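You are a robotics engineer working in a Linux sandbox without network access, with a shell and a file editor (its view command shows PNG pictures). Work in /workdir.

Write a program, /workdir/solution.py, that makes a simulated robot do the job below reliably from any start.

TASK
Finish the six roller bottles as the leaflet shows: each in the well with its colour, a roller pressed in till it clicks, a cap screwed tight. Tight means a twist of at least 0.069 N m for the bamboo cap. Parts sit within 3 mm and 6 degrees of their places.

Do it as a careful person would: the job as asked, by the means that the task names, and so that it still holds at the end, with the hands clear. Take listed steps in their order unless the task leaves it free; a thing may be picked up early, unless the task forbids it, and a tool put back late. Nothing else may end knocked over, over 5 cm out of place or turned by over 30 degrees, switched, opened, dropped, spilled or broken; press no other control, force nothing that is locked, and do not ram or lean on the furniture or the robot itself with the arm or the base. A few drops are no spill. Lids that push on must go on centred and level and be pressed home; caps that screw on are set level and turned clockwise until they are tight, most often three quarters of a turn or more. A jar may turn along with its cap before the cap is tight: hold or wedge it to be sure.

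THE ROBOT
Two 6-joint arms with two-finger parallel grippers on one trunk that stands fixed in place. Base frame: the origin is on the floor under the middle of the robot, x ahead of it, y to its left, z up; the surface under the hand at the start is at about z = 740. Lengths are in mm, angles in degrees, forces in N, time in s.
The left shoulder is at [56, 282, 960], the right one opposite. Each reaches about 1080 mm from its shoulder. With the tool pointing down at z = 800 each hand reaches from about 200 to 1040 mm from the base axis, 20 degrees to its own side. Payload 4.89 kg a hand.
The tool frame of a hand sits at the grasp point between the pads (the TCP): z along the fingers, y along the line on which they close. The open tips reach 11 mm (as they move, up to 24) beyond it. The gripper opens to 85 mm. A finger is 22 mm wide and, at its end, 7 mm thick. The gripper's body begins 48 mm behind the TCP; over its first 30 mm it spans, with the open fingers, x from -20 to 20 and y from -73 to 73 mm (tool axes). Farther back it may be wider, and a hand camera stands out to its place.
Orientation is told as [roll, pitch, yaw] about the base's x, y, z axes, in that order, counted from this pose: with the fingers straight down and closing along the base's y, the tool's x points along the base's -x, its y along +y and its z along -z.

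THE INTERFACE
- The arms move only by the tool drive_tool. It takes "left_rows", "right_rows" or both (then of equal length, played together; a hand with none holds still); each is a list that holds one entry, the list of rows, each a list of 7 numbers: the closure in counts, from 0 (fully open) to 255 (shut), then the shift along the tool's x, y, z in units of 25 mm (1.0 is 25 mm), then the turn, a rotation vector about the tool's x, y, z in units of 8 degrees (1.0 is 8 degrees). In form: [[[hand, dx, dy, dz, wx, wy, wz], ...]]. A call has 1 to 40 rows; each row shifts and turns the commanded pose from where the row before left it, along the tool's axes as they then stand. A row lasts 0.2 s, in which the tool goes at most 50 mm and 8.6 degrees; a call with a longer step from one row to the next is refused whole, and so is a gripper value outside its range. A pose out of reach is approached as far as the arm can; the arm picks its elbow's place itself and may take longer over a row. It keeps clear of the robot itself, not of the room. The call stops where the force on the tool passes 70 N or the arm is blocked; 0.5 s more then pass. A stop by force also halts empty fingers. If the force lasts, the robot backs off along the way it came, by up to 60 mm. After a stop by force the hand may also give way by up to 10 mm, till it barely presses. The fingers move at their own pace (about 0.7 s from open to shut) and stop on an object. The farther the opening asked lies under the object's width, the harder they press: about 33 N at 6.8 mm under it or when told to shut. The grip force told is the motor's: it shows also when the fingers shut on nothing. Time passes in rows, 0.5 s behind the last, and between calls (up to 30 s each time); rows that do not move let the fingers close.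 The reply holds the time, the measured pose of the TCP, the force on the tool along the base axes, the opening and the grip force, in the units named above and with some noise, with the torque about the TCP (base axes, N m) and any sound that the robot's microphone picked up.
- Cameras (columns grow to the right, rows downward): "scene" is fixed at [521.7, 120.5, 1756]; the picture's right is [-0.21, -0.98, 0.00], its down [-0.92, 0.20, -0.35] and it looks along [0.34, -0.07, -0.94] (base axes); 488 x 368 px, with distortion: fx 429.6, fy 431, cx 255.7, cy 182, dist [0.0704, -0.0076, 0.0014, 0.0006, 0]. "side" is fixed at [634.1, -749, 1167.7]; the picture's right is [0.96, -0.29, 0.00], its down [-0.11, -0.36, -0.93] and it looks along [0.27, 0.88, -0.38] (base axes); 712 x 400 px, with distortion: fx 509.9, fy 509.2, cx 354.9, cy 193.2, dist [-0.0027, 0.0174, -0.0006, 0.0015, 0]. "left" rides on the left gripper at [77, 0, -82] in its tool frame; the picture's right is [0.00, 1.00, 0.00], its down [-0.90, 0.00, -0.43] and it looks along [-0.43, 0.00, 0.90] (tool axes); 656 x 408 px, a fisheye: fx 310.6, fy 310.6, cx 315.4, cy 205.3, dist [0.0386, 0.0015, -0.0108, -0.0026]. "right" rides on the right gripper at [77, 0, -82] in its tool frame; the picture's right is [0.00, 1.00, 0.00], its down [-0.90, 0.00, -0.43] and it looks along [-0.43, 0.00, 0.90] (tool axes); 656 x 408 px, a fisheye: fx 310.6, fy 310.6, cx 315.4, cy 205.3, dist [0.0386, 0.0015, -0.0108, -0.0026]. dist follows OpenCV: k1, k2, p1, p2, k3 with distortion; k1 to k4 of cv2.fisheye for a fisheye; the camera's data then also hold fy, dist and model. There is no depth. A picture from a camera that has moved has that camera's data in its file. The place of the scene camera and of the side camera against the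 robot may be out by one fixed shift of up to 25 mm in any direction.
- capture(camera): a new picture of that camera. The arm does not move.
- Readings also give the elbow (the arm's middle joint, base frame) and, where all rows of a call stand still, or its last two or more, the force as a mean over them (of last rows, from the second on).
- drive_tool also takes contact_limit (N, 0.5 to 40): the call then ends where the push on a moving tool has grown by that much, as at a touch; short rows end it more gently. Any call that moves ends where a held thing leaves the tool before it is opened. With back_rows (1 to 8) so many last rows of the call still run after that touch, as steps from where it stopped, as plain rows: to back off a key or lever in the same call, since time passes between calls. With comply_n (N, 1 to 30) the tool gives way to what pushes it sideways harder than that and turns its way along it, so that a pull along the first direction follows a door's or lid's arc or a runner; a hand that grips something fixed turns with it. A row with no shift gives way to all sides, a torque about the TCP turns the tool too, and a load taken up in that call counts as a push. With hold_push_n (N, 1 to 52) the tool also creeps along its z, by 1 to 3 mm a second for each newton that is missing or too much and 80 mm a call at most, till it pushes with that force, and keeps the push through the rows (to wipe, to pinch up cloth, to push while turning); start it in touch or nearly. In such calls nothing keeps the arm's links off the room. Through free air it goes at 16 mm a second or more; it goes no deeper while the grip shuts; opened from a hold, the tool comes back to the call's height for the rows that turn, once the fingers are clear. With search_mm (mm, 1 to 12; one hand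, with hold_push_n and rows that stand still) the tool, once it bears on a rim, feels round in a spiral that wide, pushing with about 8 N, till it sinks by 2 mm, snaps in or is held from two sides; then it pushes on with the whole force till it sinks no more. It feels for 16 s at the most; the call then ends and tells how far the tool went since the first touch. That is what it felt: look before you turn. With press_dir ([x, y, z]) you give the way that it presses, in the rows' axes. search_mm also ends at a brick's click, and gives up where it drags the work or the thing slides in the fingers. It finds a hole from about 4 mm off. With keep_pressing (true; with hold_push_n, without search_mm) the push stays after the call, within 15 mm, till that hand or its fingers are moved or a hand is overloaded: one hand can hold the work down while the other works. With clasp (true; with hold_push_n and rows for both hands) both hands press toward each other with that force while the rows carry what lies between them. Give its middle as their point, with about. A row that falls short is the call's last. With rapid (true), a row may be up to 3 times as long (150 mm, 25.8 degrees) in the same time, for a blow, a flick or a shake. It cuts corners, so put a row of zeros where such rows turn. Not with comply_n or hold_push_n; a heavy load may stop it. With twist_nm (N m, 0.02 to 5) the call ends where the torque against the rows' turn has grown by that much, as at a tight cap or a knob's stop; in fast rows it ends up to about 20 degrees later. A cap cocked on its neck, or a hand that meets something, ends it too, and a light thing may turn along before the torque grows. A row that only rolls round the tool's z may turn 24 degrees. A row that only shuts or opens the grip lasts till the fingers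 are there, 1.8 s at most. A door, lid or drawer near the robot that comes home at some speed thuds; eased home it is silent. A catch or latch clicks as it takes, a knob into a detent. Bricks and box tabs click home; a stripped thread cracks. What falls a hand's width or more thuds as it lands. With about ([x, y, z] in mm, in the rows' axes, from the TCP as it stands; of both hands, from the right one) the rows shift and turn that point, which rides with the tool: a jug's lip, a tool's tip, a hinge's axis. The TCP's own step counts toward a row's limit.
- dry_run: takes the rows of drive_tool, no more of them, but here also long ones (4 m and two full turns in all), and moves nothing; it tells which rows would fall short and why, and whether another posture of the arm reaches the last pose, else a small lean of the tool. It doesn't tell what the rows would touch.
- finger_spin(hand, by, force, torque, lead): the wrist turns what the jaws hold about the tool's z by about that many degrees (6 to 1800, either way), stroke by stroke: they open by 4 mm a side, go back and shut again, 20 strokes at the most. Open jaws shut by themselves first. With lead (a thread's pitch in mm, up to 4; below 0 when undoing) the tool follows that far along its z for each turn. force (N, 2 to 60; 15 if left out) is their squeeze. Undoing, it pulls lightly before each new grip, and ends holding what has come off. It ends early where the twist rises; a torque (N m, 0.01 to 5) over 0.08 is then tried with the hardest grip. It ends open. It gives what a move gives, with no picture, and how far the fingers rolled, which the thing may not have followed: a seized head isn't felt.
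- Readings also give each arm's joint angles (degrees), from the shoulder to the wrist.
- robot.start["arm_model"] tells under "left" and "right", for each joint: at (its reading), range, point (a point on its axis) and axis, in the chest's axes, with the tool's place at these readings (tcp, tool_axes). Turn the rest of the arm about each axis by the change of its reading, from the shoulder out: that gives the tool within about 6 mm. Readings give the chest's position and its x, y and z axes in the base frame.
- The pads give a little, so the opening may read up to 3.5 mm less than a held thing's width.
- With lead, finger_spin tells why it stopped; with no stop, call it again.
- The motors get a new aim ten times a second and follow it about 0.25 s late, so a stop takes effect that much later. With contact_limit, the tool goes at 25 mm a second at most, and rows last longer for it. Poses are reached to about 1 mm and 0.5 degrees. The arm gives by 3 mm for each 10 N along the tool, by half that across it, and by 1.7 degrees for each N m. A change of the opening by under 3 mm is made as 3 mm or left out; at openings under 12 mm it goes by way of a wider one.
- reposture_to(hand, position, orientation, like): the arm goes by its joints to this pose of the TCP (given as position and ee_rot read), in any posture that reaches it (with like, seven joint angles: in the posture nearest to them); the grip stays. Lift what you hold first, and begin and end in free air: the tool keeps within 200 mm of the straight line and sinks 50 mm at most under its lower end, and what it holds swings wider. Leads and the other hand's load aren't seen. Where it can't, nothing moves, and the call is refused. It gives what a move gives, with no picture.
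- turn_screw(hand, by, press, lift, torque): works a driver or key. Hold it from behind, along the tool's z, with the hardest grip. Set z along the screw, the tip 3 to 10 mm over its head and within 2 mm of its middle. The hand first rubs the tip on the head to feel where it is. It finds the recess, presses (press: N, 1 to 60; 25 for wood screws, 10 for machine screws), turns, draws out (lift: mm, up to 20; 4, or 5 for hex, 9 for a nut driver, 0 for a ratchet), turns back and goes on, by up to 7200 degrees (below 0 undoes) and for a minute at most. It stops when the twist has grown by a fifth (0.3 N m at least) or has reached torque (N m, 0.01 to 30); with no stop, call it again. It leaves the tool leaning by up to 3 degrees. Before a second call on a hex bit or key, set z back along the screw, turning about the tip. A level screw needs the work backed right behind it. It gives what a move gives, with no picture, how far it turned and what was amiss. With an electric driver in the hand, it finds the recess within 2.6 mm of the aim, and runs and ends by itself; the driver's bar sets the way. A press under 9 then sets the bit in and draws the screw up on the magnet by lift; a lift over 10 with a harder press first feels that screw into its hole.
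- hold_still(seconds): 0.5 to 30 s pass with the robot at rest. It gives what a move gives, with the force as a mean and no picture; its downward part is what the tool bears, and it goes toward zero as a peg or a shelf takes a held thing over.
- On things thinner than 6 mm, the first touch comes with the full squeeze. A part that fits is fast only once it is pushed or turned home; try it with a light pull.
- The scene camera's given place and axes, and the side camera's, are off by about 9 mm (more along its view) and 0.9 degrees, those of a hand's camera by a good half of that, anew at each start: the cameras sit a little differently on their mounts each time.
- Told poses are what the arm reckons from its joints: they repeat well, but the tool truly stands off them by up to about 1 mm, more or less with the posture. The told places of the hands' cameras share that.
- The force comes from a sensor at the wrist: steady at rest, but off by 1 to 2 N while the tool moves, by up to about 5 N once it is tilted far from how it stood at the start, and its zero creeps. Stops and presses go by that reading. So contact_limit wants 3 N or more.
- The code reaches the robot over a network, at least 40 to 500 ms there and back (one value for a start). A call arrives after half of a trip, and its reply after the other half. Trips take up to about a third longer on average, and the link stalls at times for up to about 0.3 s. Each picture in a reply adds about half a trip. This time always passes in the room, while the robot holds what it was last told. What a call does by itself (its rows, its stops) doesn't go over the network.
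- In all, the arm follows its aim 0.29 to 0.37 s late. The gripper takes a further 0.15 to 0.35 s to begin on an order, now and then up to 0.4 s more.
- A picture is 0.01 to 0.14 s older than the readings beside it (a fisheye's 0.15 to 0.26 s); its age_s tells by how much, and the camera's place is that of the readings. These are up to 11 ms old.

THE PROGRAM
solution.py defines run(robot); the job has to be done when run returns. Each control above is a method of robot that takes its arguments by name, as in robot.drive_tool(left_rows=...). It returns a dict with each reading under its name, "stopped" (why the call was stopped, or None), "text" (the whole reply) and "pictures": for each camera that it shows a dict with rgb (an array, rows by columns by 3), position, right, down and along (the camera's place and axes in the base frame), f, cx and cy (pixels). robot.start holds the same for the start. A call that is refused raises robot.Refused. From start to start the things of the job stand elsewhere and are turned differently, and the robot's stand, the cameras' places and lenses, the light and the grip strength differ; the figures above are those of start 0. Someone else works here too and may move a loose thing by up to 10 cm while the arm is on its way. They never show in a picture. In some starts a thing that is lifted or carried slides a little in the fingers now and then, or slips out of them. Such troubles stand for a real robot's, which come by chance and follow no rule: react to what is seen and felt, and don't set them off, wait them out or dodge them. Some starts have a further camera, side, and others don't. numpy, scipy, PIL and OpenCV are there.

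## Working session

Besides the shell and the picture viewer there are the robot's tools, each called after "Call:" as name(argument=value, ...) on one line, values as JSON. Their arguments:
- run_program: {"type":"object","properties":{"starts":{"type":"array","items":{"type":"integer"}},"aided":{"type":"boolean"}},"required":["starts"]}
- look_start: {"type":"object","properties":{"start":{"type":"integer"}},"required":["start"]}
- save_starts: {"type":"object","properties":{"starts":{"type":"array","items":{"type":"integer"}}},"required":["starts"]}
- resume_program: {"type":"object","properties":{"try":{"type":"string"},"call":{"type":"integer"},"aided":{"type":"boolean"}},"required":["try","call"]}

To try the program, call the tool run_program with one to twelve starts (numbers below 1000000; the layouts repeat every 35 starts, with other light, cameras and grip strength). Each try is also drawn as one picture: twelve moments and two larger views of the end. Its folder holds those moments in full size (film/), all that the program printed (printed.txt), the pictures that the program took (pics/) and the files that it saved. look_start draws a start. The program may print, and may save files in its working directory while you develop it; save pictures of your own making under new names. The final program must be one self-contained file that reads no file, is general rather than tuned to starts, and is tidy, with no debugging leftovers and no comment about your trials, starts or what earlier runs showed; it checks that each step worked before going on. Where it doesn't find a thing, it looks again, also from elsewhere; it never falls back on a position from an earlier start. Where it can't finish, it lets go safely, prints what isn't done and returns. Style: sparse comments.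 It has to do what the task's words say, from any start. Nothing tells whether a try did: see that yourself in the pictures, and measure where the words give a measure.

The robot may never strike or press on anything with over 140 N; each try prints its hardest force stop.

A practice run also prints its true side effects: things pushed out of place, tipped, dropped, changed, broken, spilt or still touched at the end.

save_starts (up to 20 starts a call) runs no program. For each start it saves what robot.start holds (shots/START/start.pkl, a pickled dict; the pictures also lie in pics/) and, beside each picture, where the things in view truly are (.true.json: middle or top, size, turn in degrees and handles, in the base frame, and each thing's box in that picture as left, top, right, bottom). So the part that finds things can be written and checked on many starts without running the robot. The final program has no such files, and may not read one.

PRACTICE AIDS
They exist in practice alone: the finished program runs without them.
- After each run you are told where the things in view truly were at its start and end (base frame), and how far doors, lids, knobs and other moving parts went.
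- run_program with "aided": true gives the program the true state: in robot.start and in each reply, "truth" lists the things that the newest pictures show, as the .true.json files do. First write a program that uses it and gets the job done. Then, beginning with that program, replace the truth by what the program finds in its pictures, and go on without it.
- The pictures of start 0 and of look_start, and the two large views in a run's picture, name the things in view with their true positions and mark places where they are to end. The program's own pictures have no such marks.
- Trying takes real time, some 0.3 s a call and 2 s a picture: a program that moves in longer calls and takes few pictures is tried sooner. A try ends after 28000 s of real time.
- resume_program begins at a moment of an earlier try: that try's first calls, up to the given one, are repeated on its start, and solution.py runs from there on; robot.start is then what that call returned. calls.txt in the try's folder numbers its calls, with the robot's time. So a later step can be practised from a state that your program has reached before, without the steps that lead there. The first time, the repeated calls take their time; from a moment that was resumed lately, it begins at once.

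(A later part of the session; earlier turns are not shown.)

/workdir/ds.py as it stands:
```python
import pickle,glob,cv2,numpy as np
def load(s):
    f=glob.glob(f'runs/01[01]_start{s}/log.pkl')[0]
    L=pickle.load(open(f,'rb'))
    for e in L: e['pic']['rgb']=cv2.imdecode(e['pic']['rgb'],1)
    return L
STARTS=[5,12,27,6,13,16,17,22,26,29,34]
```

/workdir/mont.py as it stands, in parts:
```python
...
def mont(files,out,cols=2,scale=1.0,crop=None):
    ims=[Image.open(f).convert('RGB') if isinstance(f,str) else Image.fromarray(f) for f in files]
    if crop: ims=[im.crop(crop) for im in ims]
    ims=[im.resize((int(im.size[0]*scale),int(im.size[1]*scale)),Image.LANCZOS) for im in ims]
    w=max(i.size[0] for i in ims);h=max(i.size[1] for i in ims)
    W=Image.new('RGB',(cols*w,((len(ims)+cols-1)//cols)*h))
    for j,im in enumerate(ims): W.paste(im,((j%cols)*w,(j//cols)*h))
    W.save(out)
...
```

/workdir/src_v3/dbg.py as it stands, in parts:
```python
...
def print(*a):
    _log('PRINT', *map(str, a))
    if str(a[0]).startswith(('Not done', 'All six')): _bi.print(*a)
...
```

Call:
run_program(starts=[105,108,109,110,111,112,115,117])

```text
start 105: the program ran to its end; ended at 1680 s after 843 calls; force stops 0; side effects: none; picture: runs/026_start105/film.png
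truly, at the start (base frame, mm): bottle block middle [855.0, 126.0, 752.0], turned -19.0 degrees; purple roller bottle middle [885.0, 331.0, 780.0], turned 93.0 degrees; blue roller bottle middle [983.0, 301.0, 780.0], turned 77.0 degrees; green roller bottle middle [987.0, 493.0, 780.0], turned -130.0 degrees; yellow roller bottle middle [873.0, 258.0, 772.0], turned -92.0 degrees; orange roller bottle middle [969.0, 409.0, 780.0], turned 159.0 degrees; pink roller bottle middle [924.0, 283.0, 780.0], turned 11.0 degrees; steel roller middle [664.0, -104.0, 747.0], turned -166.0 degrees; bamboo cap middle [864.0, -156.0, 758.0], turned 7.0 degrees; steel roller middle [694.0, -222.0, 747.0], turned 106.0 degrees; bamboo cap middle [812.0, -110.0, 758.0], turned -1.0 degrees; steel roller middle [806.0, -35.0, 747.0], turned 66.0 degrees; bamboo cap middle [937.0, -329.0, 750.0], turned -96.0 degrees; steel roller middle [1070.0, -187.0, 747.0], turned -159.0 degrees; bamboo cap middle [981.0, -243.0, 758.0], turned 114.0 degrees; steel roller middle [872.0, -229.0, 755.0], turned 84.0 degrees
truly, at the end (base frame, mm): bottle block middle [854.0, 125.0, 752.0], turned -20.0 degrees; purple roller bottle middle [763.0, 165.0, 778.0], turned 62.0 degrees; blue roller bottle middle [800.0, 152.0, 778.0], turned 119.0 degrees; green roller bottle middle [837.0, 138.0, 778.0], turned -43.0 degrees; yellow roller bottle middle [875.0, 124.0, 778.0], turned -146.0 degrees; orange roller bottle middle [913.0, 110.0, 778.0], turned -113.0 degrees; pink roller bottle middle [950.0, 97.0, 778.0], turned 81.0 degrees; steel roller middle [763.0, 165.0, 814.0], turned 101.0 degrees; bamboo cap middle [837.0, 138.0, 815.0], turned -36.0 degrees; steel roller middle [800.0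, 152.0, 814.0], turned 123.0 degrees; bamboo cap middle [800.0, 152.0, 815.0], turned -114.0 degrees; steel roller middle [837.0, 138.0, 814.0], turned -52.0 degrees; bamboo cap middle [913.0, 110.0, 815.0], turned 34.0 degrees; steel roller middle [950.0, 97.0, 814.0], turned 149.0 degrees; bamboo cap middle [950.0, 97.0, 815.0], turned -143.0 degrees; steel roller middle [913.0, 110.0, 814.0], turned 8.0 degrees
All six bottles are finished.

start 108: the program ran to its end; ended at 1748 s after 785 calls; force stops 0; side effects: none; picture: runs/026_start108/film.png
truly, at the start (base frame, mm): bottle block middle [749.0, 142.0, 752.0], turned -157.0 degrees; purple roller bottle middle [770.0, 332.0, 780.0], turned 8.0 degrees; blue roller bottle middle [819.0, 385.0, 780.0], turned -38.0 degrees; green roller bottle middle [931.0, 390.0, 780.0], turned -32.0 degrees; yellow roller bottle middle [789.0, 601.0, 750.0], turned 180.0 degrees; orange roller bottle middle [899.0, 352.0, 780.0], turned 89.0 degrees; pink roller bottle middle [911.0, 502.0, 780.0], turned 131.0 degrees; steel roller middle [695.0, -41.0, 755.0], turned 153.0 degrees; bamboo cap middle [861.0, -248.0, 758.0], turned -16.0 degrees; steel roller middle [688.0, -102.0, 755.0], turned 27.0 degrees; bamboo cap middle [831.0, 12.0, 750.0], turned 90.0 degrees; steel roller middle [748.0, -177.0, 755.0], turned 34.0 degrees; bamboo cap middle [791.0, -26.0, 758.0], turned 176.0 degrees; steel roller middle [862.0, -196.0, 755.0], turned 63.0 degrees; bamboo cap middle [927.0, -73.0, 758.0], turned -118.0 degrees; steel roller middle [745.0, -248.0, 755.0], turned 134.0 degrees
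truly, at the end (base frame, mm): bottle block middle [746.0, 143.0, 752.0], turned -157.0 degrees; purple roller bottle middle [841.0, 176.0, 778.0], turned -163.0 degrees; blue roller bottle middle [804.0, 161.0, 778.0], turned 107.0 degrees; green roller bottle middle [767.0, 145.0, 778.0], turned 91.0 degrees; yellow roller bottle middle [730.0, 130.0, 778.0], turned 13.0 degrees; orange roller bottle middle [694.0, 113.0, 778.0], turned 50.0 degrees; pink roller bottle middle [657.0, 98.0, 778.0], turned -103.0 degrees; steel roller middle [804.0, 161.0, 814.0], turned 88.0 degrees; bamboo cap middle [694.0, 113.0, 815.0], turned 153.0 degrees; steel roller middle [841.0, 176.0, 814.0], turned 109.0 degrees; bamboo cap middle [730.0, 130.0, 815.0], turned 135.0 degrees; steel roller middle [730.0, 130.0, 814.0], turned -31.0 degrees; bamboo cap middle [841.0, 176.0, 815.0], turned -67.0 degrees; steel roller middle [694.0, 113.0, 814.0], turned -118.0 degrees; bamboo cap middle [657.0, 98.0, 815.0], turned 108.0 degrees; steel roller middle [767.0, 145.0, 814.0], turned 90.0 degrees
All six bottles are finished.

start 109: the program ran to its end; ended at 1594 s after 791 calls; force stops 0; side effects: none; picture: runs/026_start109/film.png
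truly, at the start (base frame, mm): bottle block middle [840.0, 157.0, 752.0], turned -34.0 degrees; purple roller bottle middle [893.0, 344.0, 780.0], turned 138.0 degrees; blue roller bottle middle [813.0, 497.0, 780.0], turned -159.0 degrees; green roller bottle middle [981.0, 393.0, 750.0], turned -92.0 degrees; yellow roller bottle middle [766.0, 322.0, 780.0], turned -135.0 degrees; orange roller bottle middle [770.0, 548.0, 780.0], turned -19.0 degrees; pink roller bottle middle [892.0, 485.0, 780.0], turned -114.0 degrees; steel roller middle [745.0, -237.0, 755.0], turned 46.0 degrees; bamboo cap middle [756.0, -17.0, 758.0], turned 53.0 degrees; steel roller middle [662.0, -131.0, 747.0], turned 133.0 degrees; bamboo cap middle [749.0, -185.0, 758.0], turned -11.0 degrees; steel roller middle [690.0, -117.0, 755.0], turned 25.0 degrees; bamboo cap middle [937.0, -271.0, 750.0], turned -66.0 degrees; steel roller middle [807.0, -125.0, 755.0], turned 32.0 degrees; bamboo cap middle [841.0, -224.0, 758.0], turned 44.0 degrees; steel roller middle [783.0, -208.0, 755.0], turned 74.0 degrees
truly, at the end (base frame, mm): bottle block middle [839.0, 156.0, 752.0], turned -34.0 degrees; purple roller bottle middle [759.0, 217.0, 778.0], turned 84.0 degrees; blue roller bottle middle [793.0, 195.0, 778.0], turned 139.0 degrees; green roller bottle middle [826.0, 173.0, 778.0], turned -9.0 degrees; yellow roller bottle middle [859.0, 150.0, 778.0], turned -63.0 degrees; orange roller bottle middle [893.0, 129.0, 778.0], turned -109.0 degrees; pink roller bottle middle [926.0, 107.0, 778.0], turned 159.0 degrees; steel roller middle [793.0, 195.0, 814.0], turned -49.0 degrees; bamboo cap middle [793.0, 195.0, 815.0], turned -112.0 degrees; steel roller middle [859.0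, 150.0, 814.0], turned 156.0 degrees; bamboo cap middle [759.0, 217.0, 815.0], turned 152.0 degrees; steel roller middle [759.0, 217.0, 814.0], turned -127.0 degrees; bamboo cap middle [893.0, 129.0, 815.0], turned -10.0 degrees; steel roller middle [893.0, 129.0, 814.0], turned -19.0 degrees; bamboo cap middle [859.0, 150.0, 815.0], turned -115.0 degrees; steel roller middle [826.0, 173.0, 814.0], turned -120.0 degrees
All six bottles are finished.

start 110: the program ran to its end; ended at 1518 s after 825 calls; force stops 0; side effects: none; picture: runs/026_start110/film.png
truly, at the start (base frame, mm): bottle block middle [856.0, -51.0, 752.0], turned -15.0 degrees; purple roller bottle middle [1023.0, 183.0, 766.0], turned 167.0 degrees; blue roller bottle middle [998.0, 273.0, 780.0], turned -156.0 degrees; green roller bottle middle [990.0, 387.0, 780.0], turned 33.0 degrees; yellow roller bottle middle [822.0, 400.0, 780.0], turned -46.0 degrees; orange roller bottle middle [889.0, 324.0, 780.0], turned 128.0 degrees; pink roller bottle middle [828.0, 185.0, 780.0], turned -26.0 degrees; steel roller middle [698.0, -327.0, 747.0], turned 95.0 degrees; bamboo cap middle [885.0, -369.0, 758.0], turned 120.0 degrees; steel roller middle [668.0, -272.0, 747.0], turned -131.0 degrees; bamboo cap middle [894.0, -316.0, 758.0], turned -124.0 degrees; steel roller middle [721.0, -238.0, 747.0], turned 162.0 degrees; bamboo cap middle [817.0, -410.0, 755.0], turned -88.0 degrees; steel roller middle [878.0, -189.0, 755.0], turned -100.0 degrees; bamboo cap middle [966.0, -401.0, 750.0], turned -97.0 degrees; steel roller middle [989.0, -344.0, 755.0], turned -154.0 degrees
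truly, at the end (base frame, mm): bottle block middle [857.0, -51.0, 752.0], turned -15.0 degrees; purple roller bottle middle [761.0, -18.0, 778.0], turned -162.0 degrees; blue roller bottle middle [800.0, -29.0, 778.0], turned -77.0 degrees; green roller bottle middle [838.0, -40.0, 778.0], turned -27.0 degrees; yellow roller bottle middle [877.0, -50.0, 778.0], turned -94.0 degrees; orange roller bottle middle [916.0, -60.0, 778.0], turned 56.0 degrees; pink roller bottle middle [955.0, -71.0, 778.0], turned -61.0 degrees; steel roller middle [800.0, -29.0, 814.0], turned 88.0 degrees; bamboo cap middle [800.0, -29.0, 815.0], turned -105.0 degrees; steel roller middle [877.0, -50.0, 814.0], turned 34.0 degrees; bamboo cap middle [838.0, -40.0, 815.0], turned -76.0 degrees; steel roller middle [761.0, -18.0, 814.0], turned -174.0 degrees; bamboo cap middle [761.0, -18.0, 815.0], turned 68.0 degrees; steel roller middle [838.0, -40.0, 814.0], turned -56.0 degrees; bamboo cap middle [916.0, -60.0, 815.0], turned -28.0 degrees; steel roller middle [955.0, -71.0, 814.0], turned -68.0 degrees
All six bottles are finished.

start 111: the program ran to its end; ended at 1526 s after 813 calls; force stops 0; side effects: none; picture: runs/026_start111/film.png
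truly, at the start (base frame, mm): bottle block middle [751.0, 14.0, 752.0], turned -26.0 degrees; purple roller bottle middle [766.0, 424.0, 780.0], turned -21.0 degrees; blue roller bottle middle [934.0, 269.0, 780.0], turned -42.0 degrees; green roller bottle middle [825.0, 463.0, 750.0], turned -3.0 degrees; yellow roller bottle middle [958.0, 388.0, 780.0], turned 80.0 degrees; orange roller bottle middle [846.0, 156.0, 772.0], turned -133.0 degrees; pink roller bottle middle [828.0, 358.0, 780.0], turned -23.0 degrees; steel roller middle [618.0, -227.0, 747.0], turned -116.0 degrees; bamboo cap middle [956.0, -219.0, 755.0], turned -20.0 degrees; steel roller middle [677.0, -389.0, 747.0], turned 44.0 degrees; bamboo cap middle [853.0, -412.0, 750.0], turned -105.0 degrees; steel roller middle [656.0, -356.0, 747.0], turned -159.0 degrees; bamboo cap middle [880.0, -163.0, 758.0], turned -45.0 degrees; steel roller middle [813.0, -376.0, 755.0], turned 120.0 degrees; bamboo cap middle [763.0, -159.0, 758.0], turned 143.0 degrees; steel roller middle [902.0, -369.0, 755.0], turned -108.0 degrees
truly, at the end (base frame, mm): bottle block middle [750.0, 13.0, 752.0], turned -27.0 degrees; purple roller bottle middle [664.0, 64.0, 778.0], turned -16.0 degrees; blue roller bottle middle [699.0, 47.0, 778.0], turned -104.0 degrees; green roller bottle middle [735.0, 27.0, 778.0], turned -38.0 degrees; yellow roller bottle middle [770.0, 9.0, 778.0], turned 164.0 degrees; orange roller bottle middle [806.0, -9.0, 778.0], turned 139.0 degrees; pink roller bottle middle [842.0, -27.0, 778.0], turned 59.0 degrees; steel roller middle [770.0, 9.0, 814.0], turned 66.0 degrees; bamboo cap middle [842.0, -27.0, 815.0], turned -150.0 degrees; steel roller middle [842.0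, -27.0, 814.0], turned 47.0 degrees; bamboo cap middle [770.0, 9.0, 815.0], turned -32.0 degrees; steel roller middle [664.0, 64.0, 814.0], turned -176.0 degrees; bamboo cap middle [806.0, -9.0, 815.0], turned -94.0 degrees; steel roller middle [735.0, 27.0, 814.0], turned -83.0 degrees; bamboo cap middle [664.0, 64.0, 815.0], turned 137.0 degrees; steel roller middle [806.0, -9.0, 814.0], turned -19.0 degrees
blue bottle, roller: the roller is not in the fingers
All six bottles are finished.

start 112: the program ran to its end; ended at 1698 s after 827 calls; force stops 0; side effects: none; picture: runs/026_start112/film.png
truly, at the start (base frame, mm): bottle block middle [836.0, 196.0, 752.0], turned 150.0 degrees; purple roller bottle middle [796.0, 336.0, 780.0], turned -107.0 degrees; blue roller bottle middle [911.0, 572.0, 772.0], turned 114.0 degrees; green roller bottle middle [820.0, 527.0, 780.0], turned -165.0 degrees; yellow roller bottle middle [818.0, 421.0, 780.0], turned -111.0 degrees; orange roller bottle middle [905.0, 322.0, 780.0], turned -43.0 degrees; pink roller bottle middle [960.0, 444.0, 780.0], turned -141.0 degrees; steel roller middle [703.0, -18.0, 755.0], turned 121.0 degrees; bamboo cap middle [959.0, -133.0, 754.0], turned -26.0 degrees; steel roller middle [668.0, -80.0, 747.0], turned 142.0 degrees; bamboo cap middle [878.0, -14.0, 758.0], turned 55.0 degrees; steel roller middle [638.0, -54.0, 747.0], turned -148.0 degrees; bamboo cap middle [928.0, -224.0, 758.0], turned 60.0 degrees; steel roller middle [760.0, -216.0, 755.0], turned -74.0 degrees; bamboo cap middle [782.0, -18.0, 758.0], turned -109.0 degrees; steel roller middle [752.0, -163.0, 755.0], turned 29.0 degrees
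truly, at the end (base frame, mm): bottle block middle [835.0, 196.0, 752.0], turned 149.0 degrees; purple roller bottle middle [917.0, 138.0, 778.0], turned 163.0 degrees; blue roller bottle middle [883.0, 159.0, 778.0], turned 38.0 degrees; green roller bottle middle [848.0, 179.0, 778.0], turned -100.0 degrees; yellow roller bottle middle [814.0, 199.0, 778.0], turned -174.0 degrees; orange roller bottle middle [780.0, 220.0, 778.0], turned 49.0 degrees; pink roller bottle middle [745.0, 241.0, 778.0], turned 99.0 degrees; steel roller middle [883.0, 159.0, 814.0], turned 5.0 degrees; bamboo cap middle [780.0, 220.0, 815.0], turned -113.0 degrees; steel roller middle [917.0, 138.0, 814.0], turned 91.0 degrees; bamboo cap middle [848.0, 179.0, 815.0], turned -114.0 degrees; steel roller middle [745.0, 241.0, 814.0], turned 70.0 degrees; bamboo cap middle [814.0, 199.0, 815.0], turned -88.0 degrees; steel roller middle [814.0, 199.0, 814.0], turned -110.0 degrees; bamboo cap middle [917.0, 138.0, 815.0], turned -95.0 degrees; steel roller middle [848.0, 179.0, 814.0], turned 159.0 degrees
orange bottle, roller: the roller did not go in
All six bottles are finished.

start 115: the program ran to its end; ended at 1818 s after 897 calls; force stops 0; side effects: none; picture: runs/026_start115/film.png
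truly, at the start (base frame, mm): bottle block middle [820.0, 155.0, 752.0], turned 162.0 degrees; purple roller bottle middle [964.0, 394.0, 780.0], turned 36.0 degrees; blue roller bottle middle [964.0, 440.0, 780.0], turned 67.0 degrees; green roller bottle middle [885.0, 573.0, 772.0], turned -131.0 degrees; yellow roller bottle middle [865.0, 420.0, 780.0], turned -113.0 degrees; orange roller bottle middle [876.0, 478.0, 780.0], turned -161.0 degrees; pink roller bottle middle [935.0, 599.0, 750.0], turned -5.0 degrees; steel roller middle [774.0, -20.0, 755.0], turned -21.0 degrees; bamboo cap middle [1006.0, -204.0, 754.0], turned 31.0 degrees; steel roller middle [721.0, -47.0, 747.0], turned -17.0 degrees; bamboo cap middle [998.0, 11.0, 755.0], turned 87.0 degrees; steel roller middle [686.0, -125.0, 747.0], turned -36.0 degrees; bamboo cap middle [826.0, -11.0, 758.0], turned -99.0 degrees; steel roller middle [803.0, -85.0, 755.0], turned 12.0 degrees; bamboo cap middle [854.0, -152.0, 758.0], turned -18.0 degrees; steel roller middle [976.0, 9.0, 747.0], turned 57.0 degrees
truly, at the end (base frame, mm): bottle block middle [819.0, 153.0, 752.0], turned 161.0 degrees; purple roller bottle middle [911.0, 114.0, 778.0], turned 10.0 degrees; blue roller bottle middle [873.0, 127.0, 778.0], turned -36.0 degrees; green roller bottle middle [835.0, 140.0, 778.0], turned 174.0 degrees; yellow roller bottle middle [797.0, 152.0, 778.0], turned -20.0 degrees; orange roller bottle middle [759.0, 165.0, 778.0], turned 111.0 degrees; pink roller bottle middle [722.0, 179.0, 778.0], turned -139.0 degrees; steel roller middle [911.0, 114.0, 814.0], turned -50.0 degrees; bamboo cap middle [722.0, 179.0, 815.0], turned -125.0 degrees; steel roller middle [835.0, 140.0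, 814.0], turned -2.0 degrees; bamboo cap middle [759.0, 165.0, 815.0], turned -23.0 degrees; steel roller middle [759.0, 165.0, 814.0], turned -27.0 degrees; bamboo cap middle [911.0, 114.0, 815.0], turned -86.0 degrees; steel roller middle [873.0, 127.0, 814.0], turned -168.0 degrees; bamboo cap middle [873.0, 127.0, 815.0], turned 122.0 degrees; steel roller middle [722.0, 179.0, 814.0], turned -127.0 degrees
pink bottle, seating: no pink bottle was found
pink bottle, roller: the roller is not in the fingers
All six bottles are finished.

start 117: the program ran to its end; ended at 1822 s after 828 calls; force stops 0; side effects: none; picture: runs/026_start117/film.png
truly, at the start (base frame, mm): bottle block middle [823.0, 199.0, 752.0], turned 141.0 degrees; purple roller bottle middle [926.0, 525.0, 772.0], turned 143.0 degrees; blue roller bottle middle [754.0, 486.0, 780.0], turned 164.0 degrees; green roller bottle middle [917.0, 478.0, 750.0], turned 86.0 degrees; yellow roller bottle middle [915.0, 435.0, 750.0], turned -92.0 degrees; orange roller bottle middle [836.0, 380.0, 780.0], turned 150.0 degrees; pink roller bottle middle [773.0, 554.0, 780.0], turned -36.0 degrees; steel roller middle [691.0, -101.0, 755.0], turned 135.0 degrees; bamboo cap middle [737.0, -226.0, 750.0], turned 35.0 degrees; steel roller middle [767.0, 65.0, 747.0], turned 55.0 degrees; bamboo cap middle [981.0, -145.0, 750.0], turned -110.0 degrees; steel roller middle [667.0, -94.0, 747.0], turned 125.0 degrees; bamboo cap middle [835.0, 59.0, 755.0], turned 49.0 degrees; steel roller middle [823.0, -203.0, 747.0], turned -127.0 degrees; bamboo cap middle [915.0, 62.0, 754.0], turned 99.0 degrees; steel roller middle [927.0, -11.0, 755.0], turned 166.0 degrees
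truly, at the end (base frame, mm): bottle block middle [822.0, 200.0, 752.0], turned 140.0 degrees; purple roller bottle middle [894.0, 130.0, 778.0], turned 123.0 degrees; blue roller bottle middle [863.0, 156.0, 778.0], turned -140.0 degrees; green roller bottle middle [833.0, 181.0, 778.0], turned -28.0 degrees; yellow roller bottle middle [802.0, 206.0, 778.0], turned -140.0 degrees; orange roller bottle middle [771.0, 233.0, 778.0], turned 85.0 degrees; pink roller bottle middle [741.0, 258.0, 778.0], turned -101.0 degrees; steel roller middle [863.0, 156.0, 814.0], turned 77.0 degrees; bamboo cap middle [894.0, 130.0, 815.0], turned 117.0 degrees; steel roller middle [771.0, 233.0, 814.0], turned -34.0 degrees; bamboo cap middle [741.0, 258.0, 815.0], turned 107.0 degrees; steel roller middle [894.0, 130.0, 814.0], turned 90.0 degrees; bamboo cap middle [863.0, 156.0, 815.0], turned 43.0 degrees; steel roller middle [833.0, 181.0, 814.0], turned -75.0 degrees; bamboo cap middle [802.0, 206.0, 815.0], turned 93.0 degrees; steel roller middle [802.0, 206.0, 814.0], turned 152.0 degrees
All six bottles are finished.
```

```bash
cd /workdir; ls runs/026_start105 runs/026_start105/film; ls runs/026_start105/pics | tail -4; cat mont.py; for s in 105 108 109 110 111 112 115 117; do ls runs/026_start$s/pics/*.png | tail -1; done
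```

```text
runs/026_start105:
calls.txt
film
film.png
pics
printed.txt
solution.py

runs/026_start105/film:
00_0s.png
01_65s.png
02_113s.png
03_181s.png
04_256s.png
05_400s.png
06_549s.png
07_812s.png
08_949s.png
09_1173s.png
10_1372s.png
11_1680s.png
894_right.json
894_right.png
904_left.json
904_left.png
import sys
from PIL import Image
def mont(files,out,cols=2,scale=1.0,crop=None):
    ims=[Image.open(f).convert('RGB') if isinstance(f,str) else Image.fromarray(f) for f in files]
    if crop: ims=[im.crop(crop) for im in ims]
    ims=[im.resize((int(im.size[0]*scale),int(im.size[1]*scale)),Image.LANCZOS) for im in ims]
    w=max(i.size[0] for i in ims);h=max(i.size[1] for i in ims)
    W=Image.new('RGB',(cols*w,((len(ims)+cols-1)//cols)*h))
    for j,im in enumerate(ims): W.paste(im,((j%cols)*w,(j//cols)*h))
    W.save(out)
if __name__=='__main__':
    mont(sys.argv[4:],sys.argv[1],int(sys.argv[2]),float(sys.argv[3]))
runs/026_start105/pics/904_left.png
runs/026_start108/pics/847_right.png
runs/026_start109/pics/853_left.png
runs/026_start110/pics/884_left.png
runs/026_start111/pics/875_right.png
runs/026_start112/pics/889_left.png
runs/026_start115/pics/961_left.png
runs/026_start117/pics/891_left.png
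```

View /workdir/runs/026_start115/film.png

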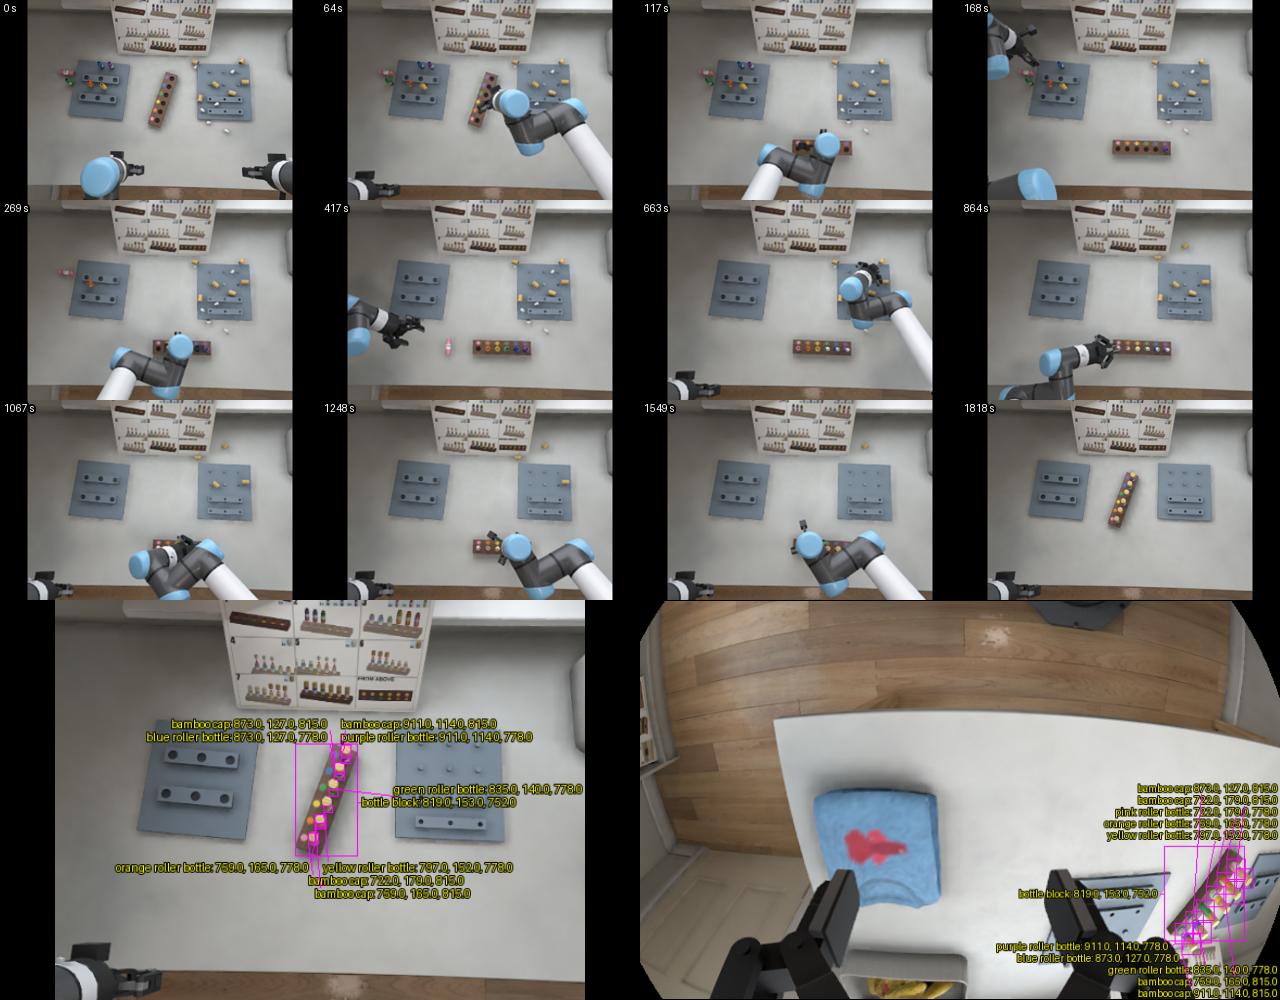

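```bash
cd /workdir && cat > ends.py <<'E'
import sys,glob
from mont import mont
run=sys.argv[1]
ds=sorted(glob.glob(f'runs/{run}_start*'))
mont([sorted(glob.glob(d+'/pics/*.png'),key=lambda f:int(f.split('/')[-1].split('_')[0]))[-1] for d in ds],f'v/ends{run}.png',3,1.15,(130,20,510,290))
mont([sorted(glob.glob(d+'/film/*.png'))[-1] for d in ds],f'v/tops{run}.png',3,0.85)
print(ds)
E
python ends.py 026
```

```text
['runs/026_start105', 'runs/026_start108', 'runs/026_start109', 'runs/026_start110', 'runs/026_start111', 'runs/026_start112', 'runs/026_start115', 'runs/026_start117']
```

View /workdir/v/ends026.png

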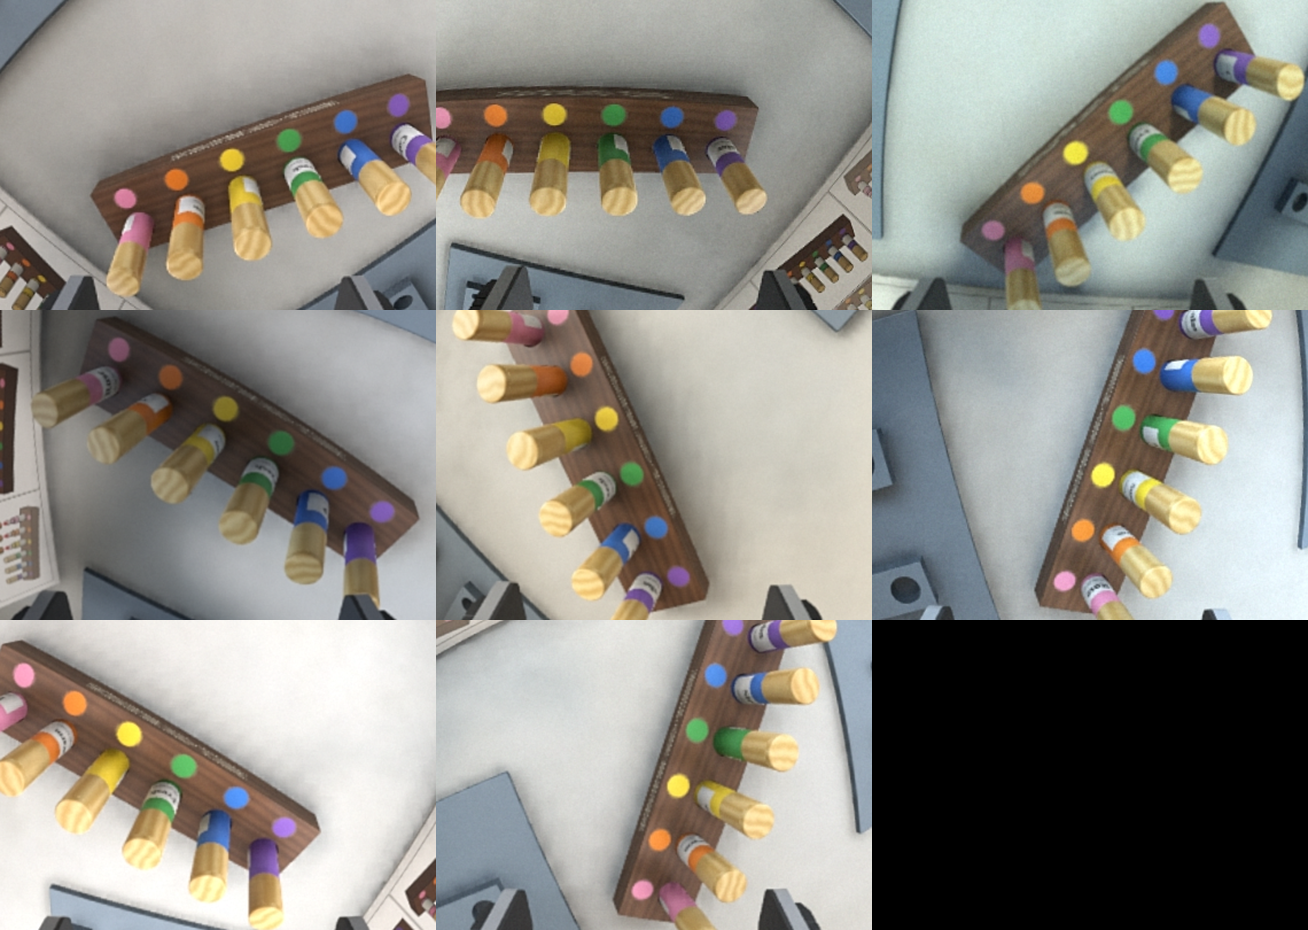

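View /workdir/v/tops026.png

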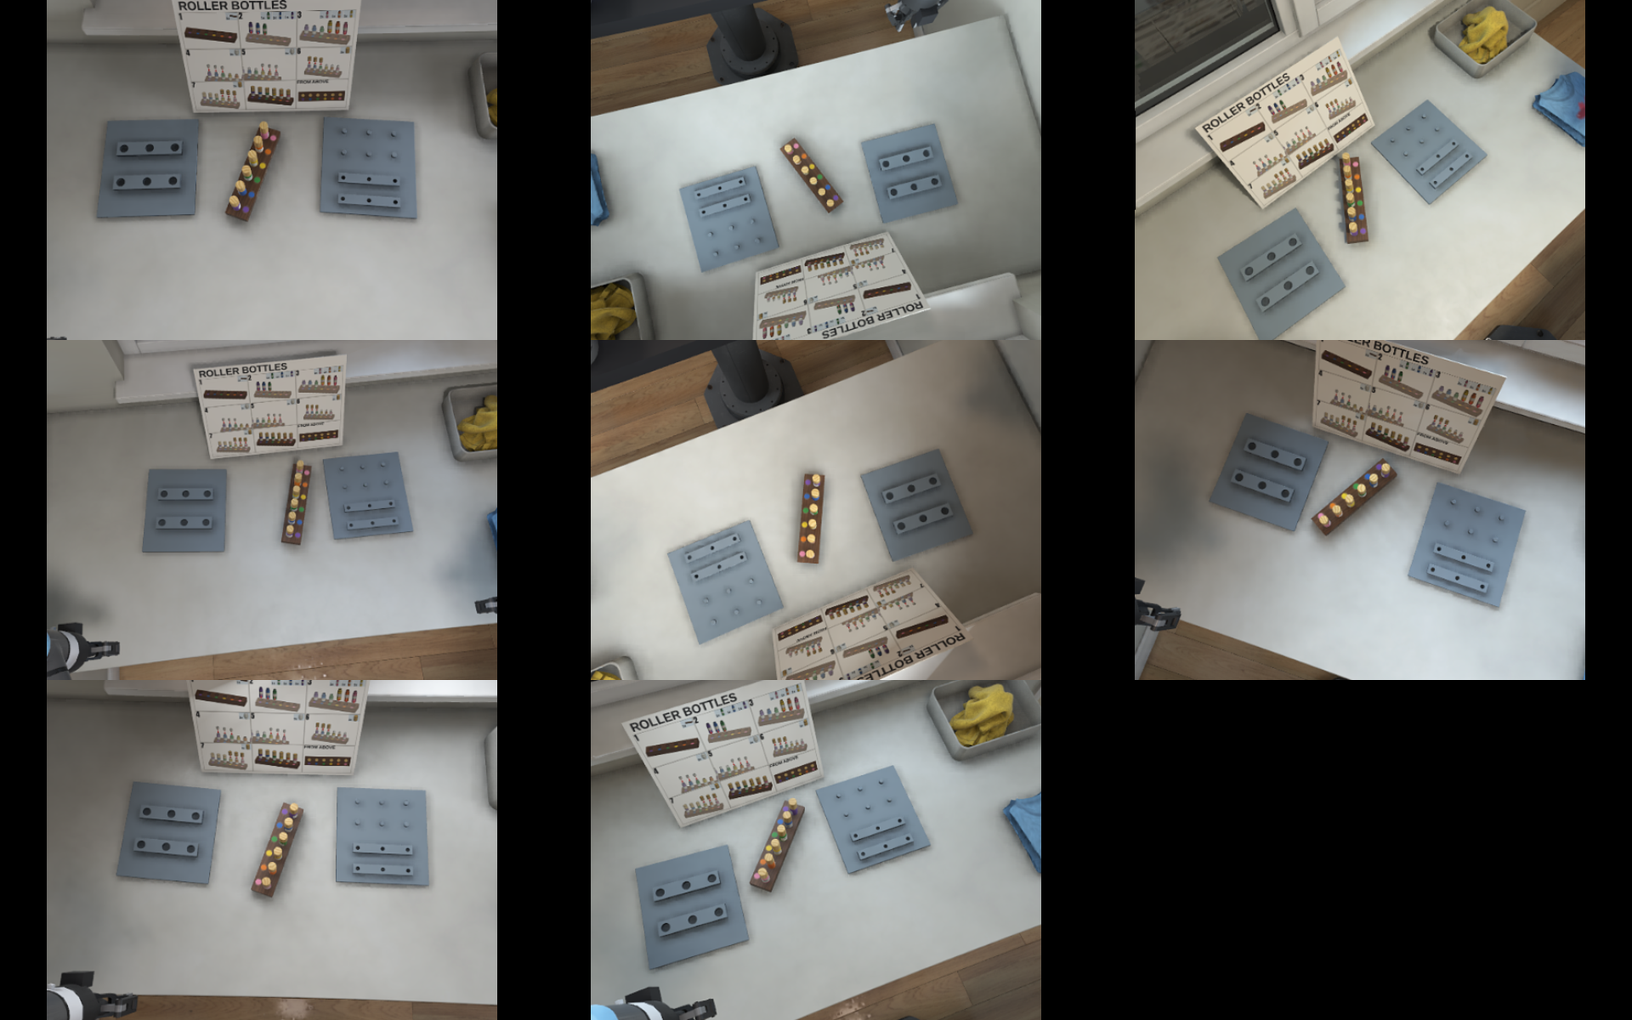

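```bash
cd /workdir && sed -n 1,6p runs/026_start115/calls.txt | cut -c1-250; grep -c . runs/026_start115/calls.txt; grep -n capture runs/026_start115/calls.txt | sed -n 40,100p | cut -c1-70 | tr '\n' ';'; cat lib.py
```

```text
1 2.2 s drive_tool
2 4.3 s drive_tool
3 4.5 s capture
4 6.6 s drive_tool
5 6.9 s capture
6 9.2 s drive_tool
897
124:124 239.0 s capture;126:126 242.1 s capture;128:128 244.5 s capture;135:135 260.5 s capture;144:144 275.8 s capture;146:146 278.9 s capture;148:148 281.3 s capture;155:155 297.2 s capture;162:162 309.5 s capture;164:164 312.9 s capture;166:166 315.3 s capture;168:168 319.1 s capture;170:170 321.6 s capture;172:172 323.9 s capture;174:174 326.3 s capture;176:176 328.8 s capture;178:178 331.2 s capture;180:180 333.5 s capture;183:183 342.2 s capture;185:185 344.8 s capture;187:187 347.4 s capture;189:189 349.9 s capture;191:191 352.4 s capture;193:193 354.7 s capture;195:195 357.1 s capture;200:200 368.1 s capture;202:202 370.4 s capture;204:204 373.2 s capture;206:206 376.0 s capture;208:208 378.4 s capture;210:210 380.7 s capture;212:212 383.4 s capture;214:214 387.9 s capture;216:216 390.4 s capture;228:228 417.1 s capture;230:230 419.5 s capture;237:237 433.1 s capture;246:246 464.3 s capture;248:248 466.9 s capture;250:250 469.1 s capture;257:257 483.2 s capture;273:273 509.9 s capture;275:275 512.2 s capture;288:288 544.5 s capture;290:290 546.6 s capture;297:297 560.8 s capture;313:313 586.6 s capture;315:315 588.7 s capture;327:327 613.0 s capture;329:329 615.2 s capture;336:336 629.5 s capture;352:352 657.0 s capture;354:354 659.7 s capture;361:361 674.5 s capture;376:376 701.2 s capture;378:378 703.3 s capture;385:385 718.0 s capture;403:403 753.6 s capture;405:405 756.4 s capture;416:416 794.9 s capture;418:418 797.7 s capture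;import glob,time,pickle,sys
for f in sorted(glob.glob('/workdir/src/[a-k]_*.py')): exec(compile(open(f).read(),f,'exec'))
from ds import *
from mont import mont
class FakeArm:
    def __init__(s,name): s.name=name; s.mount=np.zeros(6)
    def pose(s): return s._p
    def width(s): return s._w
def mkviews(s,mounts=None):
    L=load(s); A={h:FakeArm(h) for h in ('left','right')}; V=[]
    if mounts:
        for h in A: A[h].mount=mounts[h]
    for e in L:
        a=A[e['arm']]; a._p=e['pose']; a._w=e['width']; v=View(e['pic'],a); v.raw=e['pic']['rgb']; v.truth=e['truth']; V.append(v)
    return V,A
def rectify(v,frame,xs,ys,z,img=None):
    P=frame.world(grid(xs,ys,[z])).reshape(len(xs),len(ys),3)
    return sample(v.raw if img is None else img,v.project(P))
def draw(v,part,size=72,scale=2,txt=None):
    k=part.kind; tw=unit(v.eye-part.centre); sd=unit(np.cross(part.axis,tw)); B=np.stack([np.cross(sd,part.axis),sd,part.axis])
    pts=outline_table(k.profile)[int(round(angle(part.axis,tw)/4))][0]@B+part.centre
    c=v.project(part.centre); im=cv2.resize(cv2.getRectSubPix(v.raw,(size,size),tuple(map(float,c))),None,fx=scale,fy=scale,interpolation=cv2.INTER_CUBIC)
    f=lambda P:tuple(((v.project(P)-c)*scale+(size*scale-1)/2).round().astype(int).tolist())
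    for p in pts: cv2.circle(im,f(p),1,(255,0,0),-1)
    cv2.circle(im,f(part.centre+part.axis*k.half),2,(0,200,0),-1)
    if txt: cv2.putText(im,txt,(1,11),0,.38,(0,0,255))
    return im
np.set_printoptions(suppress=True,linewidth=200)
from PIL import Image
KINDS={k.name:k for k in BOTTLES+[ROLLER,CAP]}; FIX={k.name:k for k in (LEFT_TRAY,RIGHT_TRAY,LEAFLET)}
class Run:
    def __init__(s,name):
        s.name=name; s.E=[]; f=open(f'/workdir/runs/{name}/views.pkl','rb')
        while True:
            try: s.E.append(pickle.load(f))
            except EOFError: break
        s.files=sorted([x for x in glob.glob(f'/workdir/runs/{name}/pics/*.png') if '/000_' not in x],key=lambda x:int(x.split('/')[-1].split('_')[0]))[-len(s.E):]
    def view(s,n,mount=None):
        e=s.E[n]; a=FakeArm(e['arm']); a.mount=e['mount'] if mount is None else mount; a._p=e['pose']; a._w=e['width']
        pic=dict(e['pic']); pic['rgb']=np.array(Image.open(s.files[n]).convert('RGB')); v=View(pic,a); v.raw=pic['rgb']; v.truth=e['truth']; v.n=n; return v
    def scene(s,n):
        e=s.E[n]; sc=Scene(); sc.set_fixtures({FIX[k]:Frame(*v) for k,v in e['fix'].items()}); sc.block=Frame(*e['block'])
        sc.seated=[[KINDS[k] for k in w] for w in e['seated']]; sc.parts=[Part(KINDS[p[0]],*p[1:]) for p in e['parts']]; return sc
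class PArm:
    def __init__(s,side,w=85.5): s.side=side; s.name='left' if side>0 else 'right'; s.links=Linkage(side); s.w=w; s.held=s.load=None; s.opening=w
    def width(s): return s.w
    points=Arm.points; path=Arm.path
def eul(R): return np.round(Rotation.from_matrix(R@TOOL_DOWN).as_euler('xyz',degrees=True)).astype(int).tolist()
def topview(sc,frames=(),marks=()):
    im=cv2.cvtColor(((sc.relief()[...,0]-735)*4).clip(0,255).astype(np.uint8),cv2.COLOR_GRAY2RGB)
    for f in frames:
        P=f.world(np.array([(1,1,0),(-1,1,0),(-1,-1,0),(1,-1,0)])*[124,29,0])[:,:2]-MAP_CORNER
        cv2.polylines(im,[P[:,::-1].round().astype(np.int32)],True,(255,0,0),1)
    for m in marks: cv2.circle(im,tuple((np.array(m[:2])-MAP_CORNER)[::-1].round().astype(int).tolist()),4,(0,255,0),-1)
    return np.ascontiguousarray(im[100:800,250:1400][::-1,::-1])
```

```bash
cd /workdir && cat > callpics.py <<'E'
import sys,glob
from mont import mont
def pics(run):
    calls=[int(l.split()[0]) for l in open(f'runs/{run}/calls.txt') if 'capture' in l]
    files=sorted([x for x in glob.glob(f'runs/{run}/pics/*.png') if '/000_' not in x],key=lambda x:int(x.split('/')[-1].split('_')[0]))[-len(calls):]
    return dict(zip(calls,files))
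if __name__=='__main__':
    P=pics(sys.argv[1]); fs=[P[int(c)] for c in sys.argv[2:]]; print(fs); mont(fs,'v/cp.png',3,0.75)
E
python callpics.py 026_start115 162 164 166 170 174 178 210 214 216; cat $(ls runs/026_start115/pics/*.json | sed -n 60p)
```

```text
['runs/026_start115/pics/194_left.png', 'runs/026_start115/pics/196_left.png', 'runs/026_start115/pics/198_left.png', 'runs/026_start115/pics/203_left.png', 'runs/026_start115/pics/207_left.png', 'runs/026_start115/pics/211_left.png', 'runs/026_start115/pics/246_left.png', 'runs/026_start115/pics/250_left.png', 'runs/026_start115/pics/252_left.png']
{"position": [795.9, 585.1, 1016.8], "right": [0.9902, 0.1289, -0.054], "down": [0.1373, -0.9689, 0.2062], "along": [-0.0257, -0.2116, -0.977], "f": 310.6, "cx": 315.4, "cy": 205.3, "fy": 310.6, "dist": [0.0386, 0.0015, -0.0108, -0.0026], "model": "fisheye", "age_s": 0.212}
```

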